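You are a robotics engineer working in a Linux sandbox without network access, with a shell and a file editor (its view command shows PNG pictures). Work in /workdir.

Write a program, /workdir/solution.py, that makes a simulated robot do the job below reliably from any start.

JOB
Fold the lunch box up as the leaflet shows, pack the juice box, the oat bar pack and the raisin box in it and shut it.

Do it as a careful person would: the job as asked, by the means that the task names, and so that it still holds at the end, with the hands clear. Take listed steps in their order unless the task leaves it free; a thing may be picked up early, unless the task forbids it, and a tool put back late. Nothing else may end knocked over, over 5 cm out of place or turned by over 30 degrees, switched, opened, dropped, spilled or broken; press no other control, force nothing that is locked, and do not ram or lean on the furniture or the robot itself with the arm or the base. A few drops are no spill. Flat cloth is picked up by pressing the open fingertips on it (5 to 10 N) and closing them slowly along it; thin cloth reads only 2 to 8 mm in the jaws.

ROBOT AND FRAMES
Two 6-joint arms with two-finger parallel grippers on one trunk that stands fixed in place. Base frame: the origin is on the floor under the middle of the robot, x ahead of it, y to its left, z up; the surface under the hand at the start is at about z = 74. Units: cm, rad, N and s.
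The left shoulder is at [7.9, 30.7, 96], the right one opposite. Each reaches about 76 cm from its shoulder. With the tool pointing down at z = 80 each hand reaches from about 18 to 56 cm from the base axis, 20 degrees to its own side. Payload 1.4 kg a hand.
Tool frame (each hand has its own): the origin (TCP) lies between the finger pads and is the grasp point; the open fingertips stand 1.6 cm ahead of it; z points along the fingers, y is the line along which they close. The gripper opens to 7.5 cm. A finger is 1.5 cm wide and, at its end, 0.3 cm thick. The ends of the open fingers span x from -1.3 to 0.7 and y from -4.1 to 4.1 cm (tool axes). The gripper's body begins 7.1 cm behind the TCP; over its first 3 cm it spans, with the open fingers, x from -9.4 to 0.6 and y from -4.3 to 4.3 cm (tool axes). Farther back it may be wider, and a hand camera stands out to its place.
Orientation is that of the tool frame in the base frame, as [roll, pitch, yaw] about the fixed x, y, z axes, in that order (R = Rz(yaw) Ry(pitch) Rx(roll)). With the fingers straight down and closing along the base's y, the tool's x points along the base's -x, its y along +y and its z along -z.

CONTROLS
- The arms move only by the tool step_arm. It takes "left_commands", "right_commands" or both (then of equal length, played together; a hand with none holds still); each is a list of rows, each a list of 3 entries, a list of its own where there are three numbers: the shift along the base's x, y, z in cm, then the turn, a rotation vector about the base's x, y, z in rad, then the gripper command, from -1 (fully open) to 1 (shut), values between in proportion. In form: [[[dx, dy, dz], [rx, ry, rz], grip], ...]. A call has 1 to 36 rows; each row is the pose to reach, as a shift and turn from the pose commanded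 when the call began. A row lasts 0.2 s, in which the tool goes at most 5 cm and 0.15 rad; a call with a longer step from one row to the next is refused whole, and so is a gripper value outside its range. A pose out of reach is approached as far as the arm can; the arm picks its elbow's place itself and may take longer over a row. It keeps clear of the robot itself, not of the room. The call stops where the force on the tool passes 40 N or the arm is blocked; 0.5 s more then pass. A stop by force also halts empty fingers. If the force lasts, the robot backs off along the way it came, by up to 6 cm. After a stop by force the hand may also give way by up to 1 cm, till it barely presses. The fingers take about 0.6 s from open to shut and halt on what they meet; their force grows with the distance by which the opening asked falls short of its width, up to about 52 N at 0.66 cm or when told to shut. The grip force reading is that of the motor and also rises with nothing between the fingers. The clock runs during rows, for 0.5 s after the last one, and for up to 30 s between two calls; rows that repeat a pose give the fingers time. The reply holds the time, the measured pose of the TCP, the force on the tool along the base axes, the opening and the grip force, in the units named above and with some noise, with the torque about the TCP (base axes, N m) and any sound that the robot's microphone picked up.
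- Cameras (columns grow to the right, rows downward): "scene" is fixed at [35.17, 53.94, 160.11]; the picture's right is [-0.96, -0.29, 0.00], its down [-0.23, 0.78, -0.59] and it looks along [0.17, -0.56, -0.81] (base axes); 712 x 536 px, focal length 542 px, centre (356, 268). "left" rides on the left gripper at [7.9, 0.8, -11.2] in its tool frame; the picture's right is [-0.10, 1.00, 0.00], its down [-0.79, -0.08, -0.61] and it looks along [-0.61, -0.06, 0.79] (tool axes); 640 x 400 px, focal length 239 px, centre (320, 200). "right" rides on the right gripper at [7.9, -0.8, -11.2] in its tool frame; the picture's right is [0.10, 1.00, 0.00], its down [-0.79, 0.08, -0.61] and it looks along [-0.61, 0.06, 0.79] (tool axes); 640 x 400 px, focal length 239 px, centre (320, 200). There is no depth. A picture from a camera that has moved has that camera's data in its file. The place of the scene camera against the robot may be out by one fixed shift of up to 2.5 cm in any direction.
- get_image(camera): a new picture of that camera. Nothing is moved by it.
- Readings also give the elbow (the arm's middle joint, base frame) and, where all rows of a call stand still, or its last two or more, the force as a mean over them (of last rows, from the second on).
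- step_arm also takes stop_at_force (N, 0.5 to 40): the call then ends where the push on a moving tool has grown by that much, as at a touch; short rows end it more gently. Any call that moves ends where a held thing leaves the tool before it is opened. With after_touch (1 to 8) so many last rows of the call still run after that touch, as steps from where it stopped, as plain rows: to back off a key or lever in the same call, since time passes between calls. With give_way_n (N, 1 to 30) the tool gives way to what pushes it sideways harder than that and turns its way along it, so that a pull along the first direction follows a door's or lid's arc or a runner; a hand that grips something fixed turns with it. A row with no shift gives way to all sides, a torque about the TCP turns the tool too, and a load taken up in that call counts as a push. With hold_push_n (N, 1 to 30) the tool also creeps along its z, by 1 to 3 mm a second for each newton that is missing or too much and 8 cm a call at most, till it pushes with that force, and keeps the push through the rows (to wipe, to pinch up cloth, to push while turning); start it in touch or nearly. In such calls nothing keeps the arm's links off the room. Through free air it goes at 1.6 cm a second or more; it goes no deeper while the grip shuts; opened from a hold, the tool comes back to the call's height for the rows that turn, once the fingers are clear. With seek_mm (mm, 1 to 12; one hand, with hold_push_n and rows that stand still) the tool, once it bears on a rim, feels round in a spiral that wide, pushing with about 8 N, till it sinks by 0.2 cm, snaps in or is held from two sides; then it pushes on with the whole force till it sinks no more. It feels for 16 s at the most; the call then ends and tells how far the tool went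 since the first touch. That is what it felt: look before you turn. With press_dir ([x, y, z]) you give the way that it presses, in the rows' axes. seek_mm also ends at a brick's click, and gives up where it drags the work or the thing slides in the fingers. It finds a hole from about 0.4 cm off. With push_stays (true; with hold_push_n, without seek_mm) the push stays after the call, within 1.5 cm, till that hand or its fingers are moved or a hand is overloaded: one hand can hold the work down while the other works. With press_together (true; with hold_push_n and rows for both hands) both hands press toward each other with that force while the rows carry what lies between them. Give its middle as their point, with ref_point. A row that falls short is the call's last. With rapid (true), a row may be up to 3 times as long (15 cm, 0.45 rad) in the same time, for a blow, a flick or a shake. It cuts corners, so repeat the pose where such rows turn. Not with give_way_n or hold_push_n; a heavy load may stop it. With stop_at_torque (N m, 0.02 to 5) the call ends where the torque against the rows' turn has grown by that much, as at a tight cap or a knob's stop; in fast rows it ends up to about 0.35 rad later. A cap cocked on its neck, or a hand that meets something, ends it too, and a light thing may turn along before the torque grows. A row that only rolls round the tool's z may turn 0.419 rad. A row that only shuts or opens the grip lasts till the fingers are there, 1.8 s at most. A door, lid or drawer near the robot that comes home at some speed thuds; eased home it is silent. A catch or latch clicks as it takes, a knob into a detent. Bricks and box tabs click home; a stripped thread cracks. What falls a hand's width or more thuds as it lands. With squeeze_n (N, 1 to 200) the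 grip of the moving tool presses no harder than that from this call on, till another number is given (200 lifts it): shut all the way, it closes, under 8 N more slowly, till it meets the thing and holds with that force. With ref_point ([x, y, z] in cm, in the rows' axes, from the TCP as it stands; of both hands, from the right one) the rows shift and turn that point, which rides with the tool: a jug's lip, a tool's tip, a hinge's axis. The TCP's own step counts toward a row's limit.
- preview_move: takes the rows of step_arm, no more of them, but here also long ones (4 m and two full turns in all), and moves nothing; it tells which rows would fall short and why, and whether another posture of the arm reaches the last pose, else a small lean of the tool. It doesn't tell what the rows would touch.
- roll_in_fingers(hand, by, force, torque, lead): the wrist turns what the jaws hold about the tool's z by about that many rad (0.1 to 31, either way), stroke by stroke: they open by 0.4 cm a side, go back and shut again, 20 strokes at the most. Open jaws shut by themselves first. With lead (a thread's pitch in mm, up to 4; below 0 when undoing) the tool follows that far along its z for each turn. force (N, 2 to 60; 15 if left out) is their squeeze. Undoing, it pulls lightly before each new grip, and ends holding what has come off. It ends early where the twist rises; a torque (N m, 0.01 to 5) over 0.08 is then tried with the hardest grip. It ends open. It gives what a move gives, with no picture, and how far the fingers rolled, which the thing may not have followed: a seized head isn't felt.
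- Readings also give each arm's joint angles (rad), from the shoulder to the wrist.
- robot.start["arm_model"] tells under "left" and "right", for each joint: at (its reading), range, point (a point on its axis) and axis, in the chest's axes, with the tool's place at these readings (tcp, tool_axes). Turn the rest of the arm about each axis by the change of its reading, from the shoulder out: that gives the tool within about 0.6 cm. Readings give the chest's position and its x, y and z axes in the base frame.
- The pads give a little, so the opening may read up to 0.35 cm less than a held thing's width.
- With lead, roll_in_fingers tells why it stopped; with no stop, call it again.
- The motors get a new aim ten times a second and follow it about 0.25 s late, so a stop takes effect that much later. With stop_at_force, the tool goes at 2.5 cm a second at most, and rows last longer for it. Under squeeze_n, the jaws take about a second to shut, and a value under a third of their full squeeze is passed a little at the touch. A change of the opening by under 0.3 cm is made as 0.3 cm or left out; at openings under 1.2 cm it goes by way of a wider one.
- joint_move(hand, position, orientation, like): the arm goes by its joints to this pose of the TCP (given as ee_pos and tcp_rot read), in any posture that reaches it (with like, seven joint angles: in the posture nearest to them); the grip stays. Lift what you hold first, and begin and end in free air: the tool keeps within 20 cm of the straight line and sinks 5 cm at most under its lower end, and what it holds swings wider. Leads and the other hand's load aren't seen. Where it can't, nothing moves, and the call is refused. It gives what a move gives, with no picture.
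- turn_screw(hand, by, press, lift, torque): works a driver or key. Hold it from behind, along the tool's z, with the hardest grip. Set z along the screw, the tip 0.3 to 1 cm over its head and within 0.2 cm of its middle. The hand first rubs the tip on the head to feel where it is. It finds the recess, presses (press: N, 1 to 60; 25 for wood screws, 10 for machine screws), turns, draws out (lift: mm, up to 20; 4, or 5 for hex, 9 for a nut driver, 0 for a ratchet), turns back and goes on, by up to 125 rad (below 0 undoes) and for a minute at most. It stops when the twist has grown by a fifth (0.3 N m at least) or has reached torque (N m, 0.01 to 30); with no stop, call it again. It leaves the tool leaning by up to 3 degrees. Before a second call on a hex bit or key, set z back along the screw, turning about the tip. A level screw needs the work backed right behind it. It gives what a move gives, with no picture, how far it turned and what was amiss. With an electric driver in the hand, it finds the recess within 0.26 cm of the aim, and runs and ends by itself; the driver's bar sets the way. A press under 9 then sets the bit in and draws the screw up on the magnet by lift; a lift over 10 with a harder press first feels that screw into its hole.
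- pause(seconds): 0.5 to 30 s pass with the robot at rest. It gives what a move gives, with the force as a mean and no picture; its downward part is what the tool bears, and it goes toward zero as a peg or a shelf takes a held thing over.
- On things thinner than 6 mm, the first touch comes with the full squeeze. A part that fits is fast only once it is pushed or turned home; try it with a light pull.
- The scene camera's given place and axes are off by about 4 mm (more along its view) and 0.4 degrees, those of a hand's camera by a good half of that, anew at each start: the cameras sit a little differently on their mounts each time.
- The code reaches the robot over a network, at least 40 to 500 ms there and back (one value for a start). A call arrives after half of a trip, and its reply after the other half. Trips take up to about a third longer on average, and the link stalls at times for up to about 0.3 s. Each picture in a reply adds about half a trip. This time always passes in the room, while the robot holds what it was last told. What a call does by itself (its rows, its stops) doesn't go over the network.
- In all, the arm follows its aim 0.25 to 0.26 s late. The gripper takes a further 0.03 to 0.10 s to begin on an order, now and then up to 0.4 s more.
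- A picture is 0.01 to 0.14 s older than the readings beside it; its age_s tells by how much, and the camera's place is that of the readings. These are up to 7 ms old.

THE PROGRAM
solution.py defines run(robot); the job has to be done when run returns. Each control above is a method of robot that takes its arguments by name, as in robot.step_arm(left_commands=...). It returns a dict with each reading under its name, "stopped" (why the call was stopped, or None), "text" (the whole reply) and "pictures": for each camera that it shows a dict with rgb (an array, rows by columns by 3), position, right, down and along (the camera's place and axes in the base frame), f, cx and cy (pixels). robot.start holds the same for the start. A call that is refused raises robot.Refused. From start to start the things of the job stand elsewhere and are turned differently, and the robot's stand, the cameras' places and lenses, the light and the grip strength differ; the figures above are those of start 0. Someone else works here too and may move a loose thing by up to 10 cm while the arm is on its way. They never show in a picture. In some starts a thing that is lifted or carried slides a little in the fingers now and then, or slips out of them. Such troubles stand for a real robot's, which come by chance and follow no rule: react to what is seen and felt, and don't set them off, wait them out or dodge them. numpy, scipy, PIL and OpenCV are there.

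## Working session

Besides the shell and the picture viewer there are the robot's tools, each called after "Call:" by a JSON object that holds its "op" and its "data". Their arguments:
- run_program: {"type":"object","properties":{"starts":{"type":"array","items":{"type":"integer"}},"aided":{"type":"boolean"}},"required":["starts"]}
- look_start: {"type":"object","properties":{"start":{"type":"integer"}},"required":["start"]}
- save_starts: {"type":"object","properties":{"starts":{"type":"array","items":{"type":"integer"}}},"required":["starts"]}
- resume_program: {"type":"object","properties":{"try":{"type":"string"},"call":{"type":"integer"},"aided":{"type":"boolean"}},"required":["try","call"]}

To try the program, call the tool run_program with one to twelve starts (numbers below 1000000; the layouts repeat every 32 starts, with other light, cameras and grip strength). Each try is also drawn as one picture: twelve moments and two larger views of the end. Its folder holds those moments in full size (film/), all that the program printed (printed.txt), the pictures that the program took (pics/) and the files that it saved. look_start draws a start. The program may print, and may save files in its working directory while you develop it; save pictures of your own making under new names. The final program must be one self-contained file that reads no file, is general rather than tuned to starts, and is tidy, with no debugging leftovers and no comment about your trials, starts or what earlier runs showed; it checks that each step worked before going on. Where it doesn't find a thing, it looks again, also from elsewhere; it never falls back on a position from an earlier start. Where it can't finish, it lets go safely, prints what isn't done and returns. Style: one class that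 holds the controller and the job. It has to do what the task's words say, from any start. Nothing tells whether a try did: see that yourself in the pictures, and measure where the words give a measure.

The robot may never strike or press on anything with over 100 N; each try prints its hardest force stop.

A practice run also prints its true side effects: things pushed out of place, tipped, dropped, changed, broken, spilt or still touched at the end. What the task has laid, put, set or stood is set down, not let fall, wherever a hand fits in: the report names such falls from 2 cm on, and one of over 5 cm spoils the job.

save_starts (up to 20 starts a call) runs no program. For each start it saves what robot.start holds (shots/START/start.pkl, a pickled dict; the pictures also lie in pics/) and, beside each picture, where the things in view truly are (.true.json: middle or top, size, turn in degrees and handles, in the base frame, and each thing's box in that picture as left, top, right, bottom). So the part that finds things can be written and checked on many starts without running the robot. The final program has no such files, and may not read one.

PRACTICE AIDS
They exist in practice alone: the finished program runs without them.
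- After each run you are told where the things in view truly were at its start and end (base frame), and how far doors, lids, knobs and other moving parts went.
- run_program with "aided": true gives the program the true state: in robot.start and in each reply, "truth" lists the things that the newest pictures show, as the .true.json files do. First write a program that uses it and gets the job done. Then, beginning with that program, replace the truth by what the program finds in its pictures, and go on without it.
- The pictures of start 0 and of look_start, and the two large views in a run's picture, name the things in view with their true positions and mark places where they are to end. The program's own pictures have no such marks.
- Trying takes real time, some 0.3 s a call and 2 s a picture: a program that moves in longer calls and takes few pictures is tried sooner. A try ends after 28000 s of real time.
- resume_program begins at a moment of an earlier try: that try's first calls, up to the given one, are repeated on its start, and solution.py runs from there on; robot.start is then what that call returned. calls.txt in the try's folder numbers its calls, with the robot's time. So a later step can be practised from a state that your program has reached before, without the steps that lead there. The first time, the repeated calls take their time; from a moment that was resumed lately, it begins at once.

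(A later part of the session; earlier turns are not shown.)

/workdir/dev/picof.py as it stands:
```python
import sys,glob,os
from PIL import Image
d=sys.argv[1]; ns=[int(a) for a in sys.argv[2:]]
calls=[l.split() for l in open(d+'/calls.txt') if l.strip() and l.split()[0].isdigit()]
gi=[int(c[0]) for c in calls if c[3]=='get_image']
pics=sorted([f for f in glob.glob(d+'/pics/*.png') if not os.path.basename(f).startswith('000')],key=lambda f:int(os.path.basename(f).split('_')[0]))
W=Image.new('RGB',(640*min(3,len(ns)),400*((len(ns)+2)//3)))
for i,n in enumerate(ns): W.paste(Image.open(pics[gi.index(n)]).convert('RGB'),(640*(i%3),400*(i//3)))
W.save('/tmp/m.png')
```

```bash
cd /workdir && sed -n 1420,1961p solution.py
```

```text
        """An aim with the left fingers turned to `angle`, astride an ear that `stands` at this or another angle."""
        ear = EAR[s, t]
        axes = turn(2, np.radians(self.state[BOX[2]])) @ panel_frames(self.folded(ear, angle)[0])[0][ear]
        x, z = axes @ (0, s * t, 0), axes @ (-s, 0, 0)
        turns, shifts = panel_frames(self.folded(ear, angle if stands is None else stands)[0])
        spot = turns[ear] @ (s * 12.7, t * (10.6 + 0.4 * s), 0) + shifts[ear]
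        return self.within_reach("left", Aim(self.at(*spot), np.c_[x, np.cross(z, x), z], opening))

    def first_twist(self, s, t):
        """The least angle from which the left hand can turn an ear."""
        for angle in max(8, self.angles[EAR[s, t]]) + np.arange(0, 25, 6):
            with suppress(Failed):
                self.ear_aim(s, t, angle - 4, stands=self.angles[EAR[s, t]] - 4)
                return angle
        raise Failed("the left hand cannot reach an ear")

    def fold_ear(self, s, t):
        """Turn an ear in with the left hand while the right holds the card down."""
        self.bring(FOR_SIDES)
        work = [self.ear_aim(s, t, angle, 2) for angle in (self.first_twist(s, t), 50, 100, 160)]
        spots = list(product((-5, 0, 5), (-10, -17)))
        hold = self.best_hold("right", spots, (0, 0, -14), work + [raised(work[0], 5)], [self.angles])
        self.hold_down("right", *hold)
        self.twist_ear(s, t, 162 + 4 * t, 2)
        if self.angles[EAR[s, t]] < 80:
            self.twist_ear(s, t, 170, 15)
        self.release("right")
        if self.angles[EAR[s, t]] < 74:
            raise Failed("an ear does not stay in")

    def twist_ear(self, s, t, farthest, wait):
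        """Grip an ear and twist it so far round its hinge that it springs back to a right angle."""
        ear, aim = EAR[s, t], partial(self.ear_aim, s, t)
        start = self.first_twist(s, t)
        self.travel("left", raised(aim(start, 4.5), 5), rest=2)
        self.see("left")
        astride = aim(start, 4.5, self.angles[ear])
        self.move({"left": [raised(astride, 3), astride, aim(start)]}, speed=1.5, rest=2)
        self.move({"left": [aim(angle) for angle in np.linspace(start, farthest, 12)]}, speed=1)
        self.wait(wait)
        easing = [aim(angle) for angle in np.linspace(farthest, 90, 6)]
        self.move({"left": easing + [aim(90, 2.5), raised(aim(90, 2.5), 6)]}, speed=1.5, rest=2)
        self.expect(CREASES[ear], 88, 8)
        self.cov[CREASES[SIDE[s]], CREASES[SIDE[s]]] += 2**2
        self.loosen(0.2, 1)
        self.see("left")

    # ------------------------------------------------------------ the front wall

    def wall_aim(self, v, w, opening=0.0, inward=0.0, up=0.0):
        """An aim for the right hand's leading finger behind the inner wall."""
        aim = self.pose("right", (-6, v, w), 0, 90, 45, opening, np.array([0, inward, up]))
        return aim._replace(offset=opening / 2 * ACROSS)

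    def front_angles(self, front, roll):
        angles = self.angles.copy()
        angles[[FRONT, RIM, INNER]] = front, roll / 4, 3 * roll / 4
        return angles

    def roll_aim(self, front, roll, outer, force):
        """An aim for the right hand with one finger on the inner wall and the other at `outer` (v, w)."""
        turns, shifts = panel_frames(self.front_angles(front, roll))
        inner = turns[INNER] @ (-6, -17.6, -0.1) + shifts[INNER]
        span = inner[1:] - outer
        lean = np.degrees(np.arctan2(span[1], span[0]))
        aim = self.pose("right", inner, 0, 90, lean, np.linalg.norm(span), force * turns[INNER][:, 2])
        return aim._replace(offset=aim.opening / 2 * ACROSS)

    def insist(self, hand, aims, most):
        """Go through `aims`, pushing harder, with up to `most` N, wherever the tip trails."""
        extra = NO_PUSH
        for aim in aims:
            for _ in range(4):
                push = aim.push + extra
                push = push * min(1, most / np.linalg.norm(push))
                self.move({hand: [aim._replace(push=push)]}, speed=0.8)
                miss = aim.tip - self.where(hand, aim.offset)[0]
                extra = push - aim.push + 1.2 * miss
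                if np.linalg.norm(miss) < 0.5 or np.linalg.norm(aim.push + extra) > most + 1:
                    break

    def plan_front(self):
        raising = [self.edge_aim("right", INNER, 0, (0, 0, 0), 6, 52, 11), self.wall_aim(-6.5, 7.8, 6, 1.5)]
        work = raising + [self.roll_aim(*step) for step in ROLL[:3]]
        sweep = [self.front_angles(90, roll) for roll in (30, 60, 90)]
        return self.best_hold("left", list(product((-3, -1, 1), (1.5, 2.5))), (0, -3, -20), work, sweep)

    @property
    def latched(self):
        return "click" in self.sounds

    def fold_front(self):
        """Raise the front wall, roll the inner wall over the ears and press its tabs home."""
        if self.latched:
            return
        if self.angles[FRONT] > 75 and self.angles[RIM] + self.angles[INNER] > 150:
            self.park("left")
            self.travel("right", raised(self.seat_aim(2, 6), 9), rest=2)
            self.move({"right": [raised(self.seat_aim(2, 6), 2)]}, speed=1.5)
        else:
            self.roll_front()
        self.seat_tabs()

    def roll_front(self):
        self.bring(FOR_FRONT, slack=3 if self.angles[FRONT] > 20 else 1)
        self.hold_down("left", *self.plan_front())
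        if self.angles[[FRONT, RIM, INNER]] @ (2, 1, 1) < 16:
            self.catch_front()
        self.raise_front()
        self.insist("right", [self.roll_aim(*step) for step in ROLL[:3]], 8)
        self.let_go(["left"], 14)
        self.park("left")
        self.insist("right", [self.roll_aim(*step) for step in ROLL[3:]], 6)

    def catch_front(self):
        """Lift the inner wall's edge in ever longer strokes: each leaves a gap that gives the next a better hold."""
        stroke = partial(self.stroke, "right", aim := partial(self.edge_aim, "right", INNER, 0, (0, 0, 0)), 6.13)
        self.travel("right", raised(aim(7.1), 5), rest=2)
        self.see("right")
        for force in (7, 6, 8, 7, 9):
            stroke(5, [(10, 5, 0), (20, 5.5, 0)], 0.25)
            stroke(force - 1.5, [(12, force - 1.5, 0), (26, force - 1, 0), (40, force, 0), (55, force, 0)], 0.25)
            stages = 15, 30, 45, 60, 78
            arc = [(angle, force - 1 - max(0, angle - 45) / 12, -min(angle / 30, 1.5)) for angle in stages]
            held = stroke(force - 1, arc, 0.4)
            if held:
                break
        self.move({"right": [raised(aim(7.8), 6), raised(aim(14), 7)]}, speed=2, rest=2)
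        self.loosen(0.4, 1)
        self.see_if_lifted("right", FRONT)
        if not held or self.angles[[FRONT, RIM, INNER]] @ (2, 1, 1) < 8:
            raise Failed("the front wall's edge could not be lifted")

    def raise_front(self):
        """Get a finger under the inner wall's edge and push it up till the front wall stands at the ears."""
        turns, shifts = panel_frames(self.angles)
        _, v, w = turns[INNER] @ (0, -19.52, 0) + shifts[INNER]
        v, w = min(v, -15.5), np.clip(w - 1.6, 0.1, 3)
        outside = self.wall_aim(v - 1.5, w)
        self.move({"right": self.route("right", outside, 6) + [self.wall_aim(v + 0.8, w, 0, 0.7)]}, speed=2)
        self.expect(CREASES[[FRONT, RIM, INNER]], (40, 15, 50), (15, 10, 25))
        steps = (-15.5, 4.5, 0, 0.8, 1.2), (-13, 6.3, 3, 1.2, 1.2), (-10.5, 7.4, 6, 1.5, 0.7), (-6.5, 7.8, 6, 1.5, 0)
        self.move({"right": [self.wall_aim(*step) for step in steps]}, speed=0.8)

    def seat_aim(self, tilt, opening=0.0, force=0.0):
        """An aim with the right hand astride the rolled wall: low when upright, its palm on the rim at 22 degrees."""
        aim = self.pose("right", (-6, -6.4, 0.8 + tilt / 15), 0, 180, tilt, opening, -force * UP)
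        palm = np.array([-8, 0, -8.0])
        return aim._replace(tip=aim.tip + aim.axes @ palm, offset=palm)

    def seat_tabs(self):
        """Pinch the walls hard to drag the tabs over their slots, then lightly, and press the rim till they click."""
        for force in (23, 28, 32):
            self.move({"right": [self.seat_aim(2, 3.2)]}, speed=1, rest=2, squeeze_n=200)
            self.move({"right": [self.seat_aim(2)]}, rest=6)
            self.move({"right": [self.seat_aim(2)]}, rest=3, squeeze_n=3)
            self.move({"right": [self.seat_aim(22), self.seat_aim(22, 0, force)]}, speed=0.7, rest=4)
            self.move({"right": [self.seat_aim(22)]}, speed=1.5)
            if self.latched:
                break
        self.move({"right": [self.seat_aim(22, 3), raised(self.seat_aim(22, 3), 9)]}, speed=1.5, rest=2, squeeze_n=200)
        self.loosen(0.6, 1.5)
        if not self.latched:
            raise Failed("the inner wall's tabs did not click")
        self.expect(CREASES[LATCHED], 90, 1)
        self.see("right")

    # ------------------------------------------------------------ the back wall and the lid

    def lid_frame(self, back, lid, flap=0.0):
        angles = self.angles.copy()
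        angles[[BACK, LID, FLAP]] = back, lid, flap
        return panel_frames(angles)

    @property
    def lid_angle(self):
        """The lid's angle from flat on the table (0) to shut (180)."""
        return self.angles[BACK] + self.angles[LID]

    def wing_grip(self, back, lid, opening, force=0.0):
        """An aim with the left hand astride the near wing; it turns with the lid and pushes towards the box."""
        turns, shifts = self.lid_frame(back, lid)
        spot = turns[WING[-1]] @ (-11.2, 20.3, 0) + shifts[WING[-1]]
        lean = np.interp(back + lid, (0, 50), (-45, -6))
        return self.pose("left", spot, -90, 90, lean, opening, -force * turns[BACK][:, 1])

    def lid_aim(self, back, lid, radius, force=0.0):
        """An aim for the left fingertips on the outside of the lid, `radius` from its hinge."""
        turns, shifts = self.lid_frame(back, lid)
        spot = turns[LID] @ (-1, 12.91 + radius, -0.3) + shifts[LID]
        return self.pose("left", spot, 0, -90, np.interp(back + lid, (60, 150), (55, 20)), 0, force * turns[LID][:, 2])

    def lift_lid(self):
        """Lift the lid by a wing, so that it stays far enough off the table for a finger."""
        start = self.angles[[BACK, LID]]
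        astride = partial(self.wing_grip, *start)
        self.travel("left", raised(astride(4), 6), rest=2)
        self.see("left")
        self.move({"left": [raised(astride(4), 4), astride(4), astride(0)]}, speed=1.5, rest=8, squeeze_n=5)
        lifting = [self.wing_grip(*step, 0, 1.5) for step in np.linspace(start, (52, 8), 7)[1:]]
        self.move({"left": lifting}, speed=1, rest=10)
        free = self.wing_grip(18, 2, 3)
        leaving = [self.wing_grip(32, 4, 0), free._replace(opening=0), free, raised(free, 8)]
        self.move({"left": leaving}, speed=1.5, squeeze_n=200)
        self.expect(CREASES[[BACK, LID]], (16, 0), (8, 8))
        self.travel("left", self.lookout("left", self.at(-2, 18), 17), 17, rest=3)
        self.see_if_lifted("left", BACK, 3)
        if self.lid_angle < 8:
            raise Failed("the lid could not be lifted")

    def raise_back(self):
        """Holding the box by its front wall, stand the back wall up."""
        self.bring(FOR_LID)
        self.park("left")
        self.take_wall()
        self.move({"right": [self.wall_grip(0)._replace(push=-4 * UP)]})
        if self.lid_angle < 8:
            self.lift_lid()
        back, lid = max(3, self.angles[BACK] - 6), self.angles[LID]
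        outside = self.lid_aim(back, lid, 15)
        self.move({"left": [raised(outside, 12), outside, self.lid_aim(back, lid, 11.5)]}, speed=2)
        raising = [self.lid_aim(b, b / 6, np.interp(b, (45, 90), (11.5, 5)), 1.5) for b in (30, 45, 60, 75, 90)]
        self.move({"left": raising}, speed=1)
        self.wait(15)
        easing = [self.lid_aim(b, 10, 6) for b in (75, 60, 45, 33)]
        self.move({"left": easing + [self.lid_aim(33, 5, 15), raised(self.lid_aim(33, 5, 16), 6)]}, speed=1.5)
        self.expect(CREASES[[BACK, LID]], (42, 4), (9, 4))
        self.leave_wall()
        self.park(*HANDS)
        if not self.inspect(BACK) or self.lid_angle < 25:
            raise Failed("the back wall did not come up")

    def brace_aim(self, v, w=4.5):
        return self.pose("right", (-2, v, w), 0, 90, 45)

    def flap_aim(self, lid, flap, force=0.0):
        """An aim for the right fingertips on the outside of the flap, with the back wall upright."""
        turns, shifts = self.lid_frame(90, lid, flap)
        spot = turns[FLAP] @ (-1, np.interp(lid, (64, 75), (29, 28.4)), -0.25) + shifts[FLAP]
        return self.pose("right", spot, 0, 90, 45, 0, force * turns[FLAP][:, 2])

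    def tuck_flap(self):
        """Swing the lid down while the right hand steers its flap in behind the front wall."""
        back, lid, flap = self.angles[[BACK, LID, FLAP]]
        outside = self.lid_aim(back - 12, lid, 16)
        way_round = self.route("left", outside, outside.tip[2] + 5 - TABLE)
        self.move({"left": way_round + [self.lid_aim(back - 10, lid, 9)]}, speed=2.5)
        self.expect(CREASES[[BACK, LID]], (55, 30), (15, 25))
        swinging = (60, 10, 8), (75, 15, 7), (90, 20, 6), (90, 35, 6), (90, 48, 6)
        self.move({"left": [self.lid_aim(*step, 1.5) for step in swinging]}, speed=1)
        self.move({"right": [self.brace_aim(-12, 5), self.brace_aim(-12, 15), self.flap_aim(48, flap - 25)]}, speed=2)
        steps = (48, flap), (48, 85), (50, 100), (54, 112), (64, 112), (75, 108)
        on_lid = [self.lid_aim(90, lid, 6, 1.5) for lid, _ in steps]
        self.move({"left": on_lid, "right": [self.flap_aim(*step, 2) for step in steps]}, speed=0.5, rest=2)
        self.move({"right": [self.flap_aim(75, 60), self.brace_aim(-9), self.brace_aim(-7.2)]}, speed=1.5)

    def shut_lid(self):
        """Shut the lid with the left hand while the right one backs the front wall."""
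        if self.lid_angle < 25:
            self.raise_back()
        self.bring(FOR_LID)
        self.park("left")
        self.travel("right", self.brace_aim(-10, 12), 12, rest=2)
        self.see("right")
        self.move({"right": [self.brace_aim(-9), self.brace_aim(-7.1)]}, speed=1.5)
        if self.lid_angle < 155:
            self.tuck_flap()
        else:
            self.travel("left", self.lid_aim(90, 60, 8), 14)
        pressing = [self.lid_aim(90, 80, 8, 2), self.lid_aim(90, 90, 10, 3), self.lid_aim(90, 90, 10, 7)]
        self.move({"left": pressing}, speed=0.7)
        self.wait(15)
        if self.where("left")[0][2] < self.aim["left"].tip[2] - 1.5:
            raise Failed("the lid is not under the fingers")
        self.move({"right": [self.brace_aim(-10), self.brace_aim(-11, 14)]}, speed=2)
        self.let_go(["left"], 14)
        self.park(*HANDS)
        self.loosen(0.5, 1.5)
        if not self.inspect(BACK) or self.lid_angle < 174:
            raise Failed("the lid does not stay shut")
    # ------------------------------------------------------------ the packs

    def in_tray(self, place):
        return self.latched and (np.abs(self.in_box_frame(np.append(place[:2], TABLE))[:2]) < (8.6, 6.4)).all()

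    def sight(self, pack, with_box=False):
        """Look for a pack with the right hand's camera and note a clear view of it. After a mishap it may be tilted."""
        view = self.picture("right")
        if with_box:
            self.measure("right", view)
        sighting = fit_pack(self.corrected("right", view, self.state), pack, self.at(0, 0) if self.retries else None)
        if sighting and sighting.miss < CLEAR_VIEW:
            self.packs[pack] = sighting
        return sighting

    def sight_at(self, pack, spot):
        """Look for a pack round `spot`; into the tray from above, so that its walls hide nothing."""
        inside = self.in_tray(spot)
        aim = self.pose("right", (0, -1, 13), 0, 0, -5, OPEN) if inside else self.lookout("right", spot)
        self.travel("right", aim, 14, rest=3)
        return self.sight(pack, inside)

    def locate(self, pack):
        """Get a close, clear view of a pack: where it was last seen, or else from one lookout after another."""
        spots = [self.packs[pack].place] if pack in self.packs else []
        spots += [(44, -22), self.at(0, 0), (28, -20), (60, -8), (40, 2), (42, -42), (64, -28), (42, 20)]
        for _ in range(12):
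            spot = spots.pop(0)
            sighting = self.sight_at(pack, spot)
            if sighting:
                away = np.linalg.norm(sighting.place[:2] - spot[:2])
                within = self.in_tray(spot), self.in_tray(sighting.place)
                if sighting.miss < CLEAR_VIEW and (all(within) or (away < 8 and not any(within))):
                    return sighting.place
                if (away > 3 or any(within)) and not all(within):
                    spots.insert(0, sighting.place)
            if not spots:
                break
        raise Failed(f"the {pack.name} was not found")

    def pack_aim(self, place, lean, opening=0.0, height=0.0):
        """An aim with the fingers either side of a pack and leaning along it; in the tray also off the side walls."""
        tip = np.append(place[:2], TABLE + 0.68 * place[3] + height)
        roll = 1.8 * self.in_box_frame(tip)[0] * self.in_tray(place)
        axes = leaning(self.state[BOX[2]], roll) @ tool_axes(place[2], place[2], lean)
        return Aim(tip + 0.035 * abs(roll) * UP, axes, opening)

    def plan_grip(self, pack, place, leans):
        """The pack's place, turned as the hand faces, the lean and the opening; None if it can't be gripped so."""
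        outward = bearing(np.append(place[:2], 0) - shoulder("right"))
        ways = sorted((place[2], place[2] + 180), key=lambda way: abs(wrap(way - outward - 20)))
        opening, gap = (pack.size[1] + 1.5, -0.2) if self.in_tray(place) else (OPEN, 0.2)
        for lean, way in product(leans, ways):
            turned = np.array([*place[:2], way, place[3]])
            aims = [self.pack_aim(turned, lean, opening, height) for height in (0, 3, 8)]
            if all(
                self.can_reach("right", aim) and gap_to_card(self.balls("right", aim), self.angles) > gap
                for aim in aims
            ):
                return turned, lean, opening
        return None

    def pick(self, pack, leans):
        """Grip a pack; if it lies out on the table, look at it again from just above."""
        for _ in range(4):
            plan = self.plan_grip(pack, self.packs[pack].place, leans)
            if not plan:
                raise Failed(f"the {pack.name} can't be gripped where it lies")
            place, lean, opening = plan
            self.travel("right", self.pack_aim(place, lean, opening, 7), 8 + 1.3 * place[3], rest=3)
            if self.in_tray(place) or not lies(pack, place):
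                break
            sighting = self.sight(pack)
            if not sighting or sighting.miss > CLEAR_VIEW:
                raise Failed(f"the {pack.name} is not where it was")
            moved = sighting.place - place
            moved[2] = wrap(moved[2], 180)
            place = place + moved
            if np.linalg.norm(moved / (1, 1, 5, 1)) < 2.5:
                break
        aim = partial(self.pack_aim, place, lean)
        self.move({"right": [aim(opening, 4), aim(opening)]}, speed=1.5, rest=1)
        self.move({"right": [aim(0)]}, rest=5, squeeze_n=PACK_SQUEEZE)
        self.check_held(pack)
        self.carrying = pack, lean, place[3]

    def check_held(self, pack):
        if not pack.size[2] - 0.6 < self.reading["right_gripper_width"] < pack.size[1] + 0.5:
            raise Failed(f"the {pack.name} is not in the jaws")

    def leave_pack(self, pack, gap):
        """Open the jaws by `gap` and draw the hand up."""
        self.check_held(pack)
        self.packs[pack] = Sighting(np.array([*self.aim["right"].tip[:2], 90, self.carrying[2]]), CLEAR_VIEW)
        self.carrying = None
        aim = self.aim["right"]._replace(opening=min(OPEN, self.reading["right_gripper_width"] + gap))
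        self.move({"right": [aim]}, rest=3, squeeze_n=200)
        self.move({"right": [raised(aim, 9), raised(aim, 10)._replace(opening=OPEN)]}, speed=1.5, rest=2)

    def draw_pack(self, pack, place):
        """With the fingertips on top of a pack that can't be gripped, slide it away from the box or into reach."""
        top = np.append(place[:2], TABLE + 2 * place[3])
        outward, distance = bearing(top - shoulder("right")), np.linalg.norm((top - shoulder("right"))[:2])
        way = -heading(min(outward, 40) + 10) * np.clip(distance - 46, 6, 16) if top[0] > 29 else 7 * heading(0)
        if self.latched and np.linalg.norm(top - self.at(0, 0)) < 16:
            way = self.at(0, -8) - self.at(0, 0)
        postures = [tool_axes(outward + facing, outward, 15) for facing in (90, 0, -45, -90)]
        gaps = [min(0.5, gap_to_card(self.balls("right", Aim(top, axes)), self.angles)) for axes in postures]
        if self.in_tray(place) or max(gaps) < 0:
            raise Failed(f"the {pack.name} can't be got at where it lies")
        axes, start = postures[np.argmax(gaps)], top - 0.9 * way / np.linalg.norm(way)
        parts = np.linspace(0, 1, 7)
        path = [raised(self.within_reach("right", Aim(start + part * way + 4 * UP, axes)), -4) for part in parts]
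        self.travel("right", raised(path[0], 6), 10)
        self.press({"right": path[0]}, -SLIDE_PRESS * UP)
        self.drag({"right": path})
        self.let_go(["right"], 10)
        self.packs[pack] = Sighting(place + (*way, 0), CLEAR_VIEW)

    def free_spot(self, pack, lean, middle):
        """A place for a pack on the table's right, clear of the other things and of the folding."""
        others = [block(other, place, 8) for other, (place, _) in self.packs.items() if other != pack]
        others = np.vstack(others + [self.outline()])[:, :2]
        for y, x in product(np.arange(PACKS_ROW, self.right_end + 6, -3), np.arange(max(self.edge + 5, 30), 58)):
            place = np.array([x, y, 90, middle])
            postures = (lean, 0), (lean, 5), (20, 0), (20, 8)
            reachable = all(self.can_reach("right", self.pack_aim(place, tilt, 0, height)) for tilt, height in postures)
            if reachable and cdist(block(pack, place, 8)[:, :2], others).min() > 3.5:
                return place
        raise Failed(f"there is no room to put the {pack.name} aside")

    def put_aside(self, pack):
        """Bring a pack to lie where it is out of the way of the folding and easy to grip."""
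        for _ in range(6):
            place = self.locate(pack)
            aside = block(pack, place)[:, 1].max() < PACKS_ROW + 8
            if aside and lies(pack, place) and self.plan_grip(pack, place, PACKING_LEANS):
                return
            if (aside and not lies(pack, place)) or not self.plan_grip(pack, place, ANY_LEAN):
                self.draw_pack(pack, place)
            else:
                self.pick(pack, ANY_LEAN)
                self.set_down()
        raise Failed(f"the {pack.name} could not be put aside")

    def set_down(self):
        """Carry the pack in the jaws to a free spot and leave it there."""
        pack, lean, middle = self.carrying
        aim = partial(self.pack_aim, self.free_spot(*self.carrying), lean, 0.0)
        self.move({"right": self.route("right", aim(4.2), middle + 8 if self.latched else 5)}, speed=2.5)
        self.check_held(pack)
        self.move({"right": [aim(0.05)]}, speed=1, rest=2)
        self.leave_pack(pack, 2)

    def clear_table(self):
        """Put all packs aside, beginning with those that lie farthest to the right."""
        self.park("left")
        for pack in sorted(PACKS, key=lambda pack: self.packs[pack].place[1] if pack in self.packs else 0):
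            self.attempt(f"putting the {pack.name} aside", partial(self.put_aside, pack))

    def lay_in(self):
        """Lower the pack in the jaws into the tray, slide it to its place there and leave it."""
        pack, lean, middle = self.carrying

        def aim(spot, height):
            return self.pack_aim((*self.at(*spot)[:2], self.state[BOX[2]] + 90, middle), lean, 0, height)

        self.move({"right": [raised(self.aim["right"], 8), aim(pack.lowered, 8)]}, speed=2.5, rest=3)
        self.look("right")
        self.check_held(pack)
        lowering = [aim(pack.lowered, 7.5), aim(pack.lowered, 1.3), aim(pack.left, 1.1), aim(pack.left, 0.3)]
        self.move({"right": lowering}, speed=1, rest=2)
        self.leave_pack(pack, 0.8)
        self.laid_in.add(pack)

    def stow(self, pack):
        """Lay a pack in the box and see that it is there. One that has fallen in is taken up again if it can be."""
        if pack not in self.laid_in and self.retries < TRIES - 1:
            place = self.locate(pack)
            if not lies(pack, place) or not self.plan_grip(pack, place, PACKING_LEANS):
                self.put_aside(pack)
            self.pick(pack, PACKING_LEANS)
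            self.lay_in()
        sighting = self.sight_at(pack, self.at(0, 0))
        if not sighting or sighting.miss > 1.5 or not self.in_tray(sighting.place):
            self.laid_in.discard(pack)
            raise Failed(f"the {pack.name} is not in the box")

    # ------------------------------------------------------------ the job

    def retreat(self):
        """Let go of everything, a pack only on the table, and take both hands up and away."""
        if self.carrying and self.reading["right_gripper_width"] > 1:
            with suppress(*self.troubles):
                self.set_down()
        self.carrying = None
        for hand in sorted(HANDS, key=lambda hand: np.linalg.norm(self.aim[hand].push)):
            for height in (12, 16, 20):
                with suppress(*self.troubles):
                    width = self.reading[hand + "_gripper_width"]
                    aim = self.aim[hand]._replace(push=NO_PUSH, opening=min(OPEN, width + 1.5) if width > 0.08 else 0.0)
                    self.move({hand: [aim, raised(aim, max(0, TABLE + height - aim.tip[2]))]}, speed=1.5, squeeze_n=200)
                    self.park(hand)
                    break

    def look_again(self, panel):
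        """After a mishap in the work on a panel, measure the box's place and creases anew."""
        self.loosen(2, 5)
        self.cov[CREASES, CREASES] += np.where(self.angles > 8, 6, 2) ** 2
        if self.latched:
            self.expect(CREASES[LATCHED], 90, 1)
        if not self.inspect(panel):
            self.find_box()

    def attempt(self, name, step, panel=FLOOR):
        """Do a step; if it fails, let go, look again and begin it anew."""
        self.trunk_margin, self.holds_tried = 0.0, []
        for self.retries in range(TRIES):
            try:
                return step()
            except self.troubles as trouble:
                print(f"Trouble with {name}: {trouble}")
                self.retreat()
                if self.retries == TRIES - 1:
                    raise GaveUp from trouble
                with suppress(*self.troubles):
                    self.look_again(panel)

    def steps(self):
        """The job in the leaflet's order, each step with the panel that it moves; the lid is shut last."""

        def folding(name, fold):
            return name, partial(self.fold_up, fold), fold.panel

        return [
            ("finding the blank", self.survey),
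            ("making room", self.clear_table),
            folding("the far side", FAR_SIDE),
            folding("the near side", NEAR_SIDE),
            *(("an ear", partial(self.fold_ear, s, t), EAR[s, t]) for s, t in product((1, -1), (-1, 1))),
            ("the front wall", self.fold_front, FRONT),
            folding("the far wing", FAR_WING),
            folding("the near wing", NEAR_WING),
            folding("the flap", LID_FLAP),
            ("the back wall", self.raise_back, BACK),
            *((f"packing the {pack.name}", partial(self.stow, pack)) for pack in PACKS),
            ("shutting the lid", self.shut_lid, BACK),
        ]

    def run(self):
        steps = self.steps()
        for k, step in enumerate(steps):
            try:
                self.attempt(*step)
            except GaveUp:
                print("Not done:", ", ".join(name for name, *_ in steps[k:]))
                return
        print("The lunch box is folded, packed and shut.")


def run(robot):
    LunchBoxJob(robot).run()
```

```bash
cd /workdir && for r in 1046 1054; do echo == $r; awk '{printf "%s:%s%s ", $1, $2, ($4=="get_image"?"G":($4=="pause"?"P":""))}' runs/105_start$r/calls.txt | cut -c1-3300; echo; done; cat mont
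```

```text
== 1046
1:3.6 2:3.8G 3:9.0 4:9.2G 5:13.4 6:13.6G 7:19.8 8:20.0G 9:24.0 10:24.1G 11:28.2 12:28.4G 13:31.5 14:37.7 15:37.9G 16:43.7 17:43.9G 18:51.6 19:51.8G 20:57.8 21:58.0G 22:62.7 23:62.9G 24:66.2 25:66.4G 26:70.4 27:70.6G 28:74.3 29:74.6G 30:77.7 31:82.6 32:85.3 33:88.2 34:90.5 35:93.1 36:98.1 37:98.3G 38:102.0 39:102.2G 40:106.1 41:106.4G 42:109.5 43:113.8 44:119.3 45:121.9 46:124.2 47:126.7 48:131.8 49:132.0G 50:135.4 51:135.7G 52:138.4 53:138.6G 54:141.7 55:146.3 56:150.3 57:153.2 58:155.4 59:157.9 60:162.8 61:163.0G 62:167.5 63:171.8 64:172.0G 65:174.2 66:176.1 67:177.1 68:180.5 69:183.0 70:183.2G 71:184.0G 72:190.4 73:194.8 74:195.0G 75:197.0 76:198.9 77:199.9 78:203.3 79:205.8 80:206.0G 81:206.9G 82:215.8 83:220.4 84:220.6G 85:222.9 86:224.8 87:226.4 88:230.9 89:231.2G 90:234.4 91:237.5 92:242.1 93:243.6 94:246.2 95:249.3 96:254.3 97:255.8 98:257.1 99:257.3G 100:261.3 101:262.4 102:268.6 103:284.3P 104:288.9 105:289.1G 106:294.0 107:297.0 108:302.1 109:312.8 110:313.0G 111:315.0 112:317.0 113:318.5 114:323.0 115:323.2G 116:326.4 117:329.6 118:334.1 119:335.7 120:338.2 121:341.5 122:343.0 123:344.8 124:349.3 125:350.9 126:352.2 127:352.4G 128:357.1 129:358.3 130:364.5 131:380.2P 132:384.7 133:384.9G 134:388.5 135:389.6 136:395.7 137:416.4P 138:420.9 139:421.1G 140:426.1 141:430.6 142:435.8 143:440.8 144:441.0G 145:442.9 146:444.9 147:445.9 148:449.3 149:451.9 150:452.1G 151:452.9G 152:461.2 153:464.6 154:464.8G 155:466.6 156:468.6 157:469.9 158:474.4 159:474.6G 160:478.3 161:483.7 162:486.4P 163:491.0 164:491.2G 165:495.9 166:498.6 167:502.9 168:510.9 169:511.1G 170:513.1 171:515.0 172:516.3 173:521.2 174:521.4G 175:523.0G 176:527.1 177:534.7 178:537.4P 179:542.9 180:543.1G 181:547.4 182:550.1 183:554.5 184:563.1 185:563.3G 186:566.6 187:568.5 188:569.9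 189:574.7 190:574.9G 191:578.9 192:584.4 193:587.1P 194:591.7 195:591.9G 196:597.0 197:599.8 198:604.1 199:612.0 200:612.2G 201:614.1 202:616.0 203:617.4 204:621.6 205:621.8G 206:624.7 207:632.3 208:635.0P 209:640.6 210:640.8G 211:644.3 212:647.0 213:651.4 214:656.5 215:656.6G 216:658.6 217:660.5 218:661.4 219:664.8 220:667.3 221:667.5G 222:668.4G 223:678.4 224:681.5 225:681.8G 226:684.5 227:686.4 228:687.9 229:692.3 230:692.5G 231:693.8G 232:695.2G 233:698.9 234:701.8 235:705.4 236:706.9 237:709.4 238:712.4 239:718.7 240:720.5 241:723.0 242:725.9 243:731.6 244:733.5 245:735.8 246:736.0G 247:742.6 248:746.8 249:748.1 250:749.0 251:750.1 252:751.2 253:752.1 254:753.0 255:754.0 256:757.3 257:761.3 258:762.4 259:763.4 260:764.3 261:765.7 262:766.6 263:767.5 264:768.5 265:769.9 266:771.6 267:774.3 268:776.0 269:780.4 270:782.3 271:784.0 272:786.6 273:788.1 274:793.0 275:795.1 276:796.9 277:799.4 278:800.9 279:806.2 280:808.6 281:811.5 282:812.6 283:813.9 284:818.5 285:822.6 286:822.8G 287:826.7 288:830.9 289:831.1G 290:835.1 291:864.4 292:864.6G 293:866.4G 294:868.3G 295:872.0 296:876.0 297:877.1 298:881.2 299:881.5G 300:885.3 301:889.3 302:889.5G 303:893.4 304:927.3 305:927.5G 306:929.8G 307:931.6G 308:935.2 309:939.1 310:940.2 311:944.4 312:944.6G 313:948.5 314:952.5 315:952.8G 316:956.6 317:990.5 318:990.7G 319:992.9G 320:994.9G 321:998.5 322:1002.4 323:1003.5 324:1007.7 325:1007.9G 326:1011.7 327:1015.8 328:1016.0G 329:1019.8 330:1048.2G 331:1060.9 332:1061.1G 333:1063.2G 334:1064.8G 335:1068

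== 1054
1:4.0 2:4.1G 3:9.5 4:9.6G 5:13.9 6:14.1G 7:20.4 8:20.5G 9:24.1 10:24.2G 11:28.4 12:28.5G 13:31.7 14:37.8 15:37.9G 16:43.5 17:43.7G 18:49.7 19:49.9G 20:53.9 21:54.0G 22:58.2 23:58.3G 24:61.4 25:61.6G 26:66.3 27:66.4G 28:69.2 29:69.4G 30:72.3 31:76.8 32:81.1 33:83.9 34:85.8 35:88.2 36:93.1 37:93.3G 38:96.3 39:96.5G 40:100.8 41:100.9G 42:103.9 43:108.8 44:111.2 45:114.1 46:116.3 47:118.8 48:123.7 49:123.9G 50:129.1 51:129.2G 52:136.6 53:136.7G 54:139.7 55:144.1 56:147.1 57:148.1 58:150.2 59:154.7 60:158.4 61:158.5G 62:161.6 63:166.3 64:166.4G 65:170.8 66:178.2 67:178.3G 68:185.8 69:186.0G 70:190.2 71:194.5 72:197.4 73:199.9 74:201.9 75:204.4 76:209.3 77:209.4G 78:214.8 79:218.9 80:219.0G 81:220.8 82:222.7 83:223.6 84:227.1 85:229.6 86:229.7G 87:230.4G 88:236.4 89:240.5 90:240.6G 91:242.7 92:244.5 93:245.6 94:249.0 95:251.4 96:251.6G 97:252.4G 98:259.5 99:264.2 100:264.3G 101:266.5 102:268.3 103:269.8 104:274.3 105:274.5G 106:277.4 107:280.4 108:284.9 109:286.4 110:288.8 111:291.9 112:296.6 113:298.1 114:299.3 115:299.4G 116:303.7 117:304.7 118:310.5 119:326.1P 120:330.6 121:330.7G 122:336.1 123:338.9 124:344.0 125:349.3 126:349.4G 127:351.3 128:353.2 129:354.0 130:357.4 131:359.8 132:360.0G 133:360.7G 134:367.9 135:370.8 136:370.9G 137:372.8 138:374.6 139:376.1 140:380.6 141:380.7G 142:383.7 143:386.8 144:391.8 145:393.5 146:396.0 147:399.1 148:403.8 149:405.3 150:406.5 151:406.7G 152:411.4 153:414.5 154:419.4 155:421.1 156:423.5 157:426.6 158:431.4 159:432.8 160:434.1 161:434.2G 162:439.4 163:442.0 164:448.3 165:464.0P 166:468.5 167:468.6G 168:474.2 169:477.0 170:482.3 171:488.9 172:489.1G 173:491.6 174:493.6 175:494.8 176:499.1 177:499.3G 178:501.1G 179:502.4G 180:505.3 181:509.4 182:512.4 183:516.7 184:520.3 185:520.4G 186:523.8 187:530.2 188:530.4G 189:534.9 190:554.3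 191:554.5G 192:557.1 193:558.9 194:560.2 195:564.5 196:564.6G 197:566.2G 198:569.7 199:575.0 200:577.6P 201:582.1 202:582.3G 203:586.5 204:589.2 205:593.5 206:599.9 207:600.1G 208:601.9 209:603.7 210:604.9 211:609.8 212:609.9G 213:611.4G 214:612.7G 215:616.2 216:623.8 217:626.4P 218:631.9 219:632.0G 220:635.8 221:638.4 222:642.7 223:649.1 224:649.2G 225:651.7 226:653.5 227:654.8 228:659.6 229:659.8G 230:663.4 231:669.1 232:671.7P 233:676.2 234:676.3G 235:681.1 236:683.8 237:688.0 238:694.7 239:694.8G 240:697.5 241:699.4 242:700.7 243:704.6 244:704.7G 245:708.1 246:715.6 247:718.3P 248:723.8 249:723.9G 250:728.3 251:731.0 252:735.2 253:740.4 254:740.6G 255:742.4 256:744.2 257:745.1 258:748.6 259:751.1 260:751.2G 261:752.1G 262:758.0 263:761.9 264:762.1G 265:764.1 266:765.9 267:766.8 268:770.1 269:772.6 270:772.7G 271:773.6G 272:783.2 273:786.4 274:786.6G 275:789.5 276:791.3 277:792.8 278:796.9 279:797.0G 280:798.3G 281:799.9G 282:803.5 283:806.2 284:809.7 285:811.2 286:813.6 287:816.5 288:822.8 289:824.5 290:826.9 291:829.8 292:835.5 293:837.3 294:839.6 295:839.7G 296:846.9 297:851.0 298:852.3 299:853.1 300:854.5 301:856.1 302:857.0 303:857.8 304:861.0 305:864.9 306:866.0 307:867.3 308:868.2 309:869.0 310:869.9 311:870.7 312:871.5 313:872.9 314:874.6 315:877.0 316:878.5 317:882.8 318:884.6 319:886.2 320:888.7 321:890.2 322:895.1 323:897.1 324:898.8 325:901.4 326:902.9 327:908.2 328:910.4 329:913.3 330:914.3 331:915.6 332:919.8 333:924.1 334:924.2G 335:928.2 336:932.3 337:932.4

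#!/usr/bin/env python3
# mont run cols scale items...   items: pic numbers like 15 or 15:x0,y0,x1,y1
import sys,glob,cv2,numpy as np
run=sys.argv[1]
run=sorted(glob.glob('/workdir/runs/*'),key=lambda p:int(p.split('/')[-1].split('_')[0]))[int(run)] if run.startswith('-') else glob.glob(f'/workdir/runs/{int(run):03d}_*')[0]
cols=int(sys.argv[2]);sc=float(sys.argv[3]);ims=[]
items=sys.argv[4:] or [p.split('/')[-1][:-4] for p in sorted(glob.glob(run+'/pics/*.png')) if not p.split('/')[-1].startswith('000')]
for it in items:
    n,_,crop=it.partition(':')
    f=(glob.glob(f'{run}/pics/{int(n):03d}_*.png') if n.isdigit() else glob.glob(f'{run}/pics/{n}.png')+glob.glob(f'{run}/{n}*.png')+glob.glob(f'{run}/{n}*.jpg'))[0]
    im=cv2.imread(f)
    if crop: a,b,c,d=map(int,crop.split(','));im=im[b:d,a:c]
    im=cv2.resize(im,None,fx=sc,fy=sc,interpolation=cv2.INTER_CUBIC if sc>1 else cv2.INTER_AREA)
    cv2.putText(im,f.split('/')[-1][:-4],(4,16),0,.55,(0,255,255),1,cv2.LINE_AA);ims.append(im)
h=max(i.shape[0] for i in ims);w=max(i.shape[1] for i in ims)
W=np.zeros((h*((len(ims)+cols-1)//cols),w*cols,3),np.uint8)
for k,i in enumerate(ims): W[k//cols*h:k//cols*h+i.shape[0],k%cols*w:k%cols*w+i.shape[1]]=i
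cv2.imwrite('/workdir/dev/v.png',W)
```

View /workdir/runs/105_start1054/film.png

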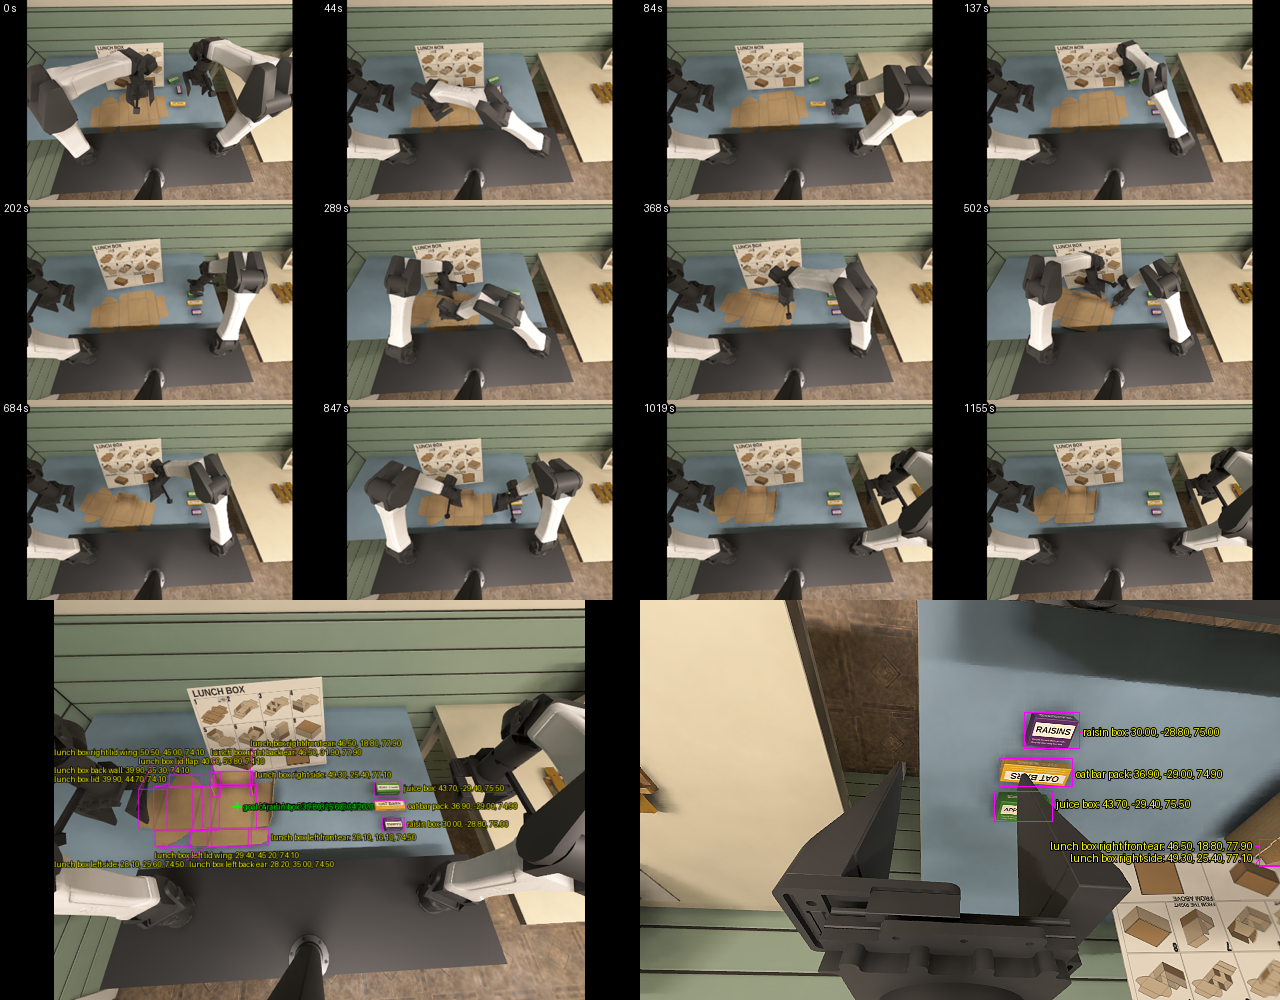

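```bash
cd /workdir && python3 dev/picof.py runs/105_start1046 115 127 133 139 144 150 && cp /tmp/m.png /tmp/m1.png && python3 dev/picof.py runs/105_start1054 141 151 161 167 172 177 && cp /tmp/m.png /tmp/m2.png
```

```text
(no output)
```

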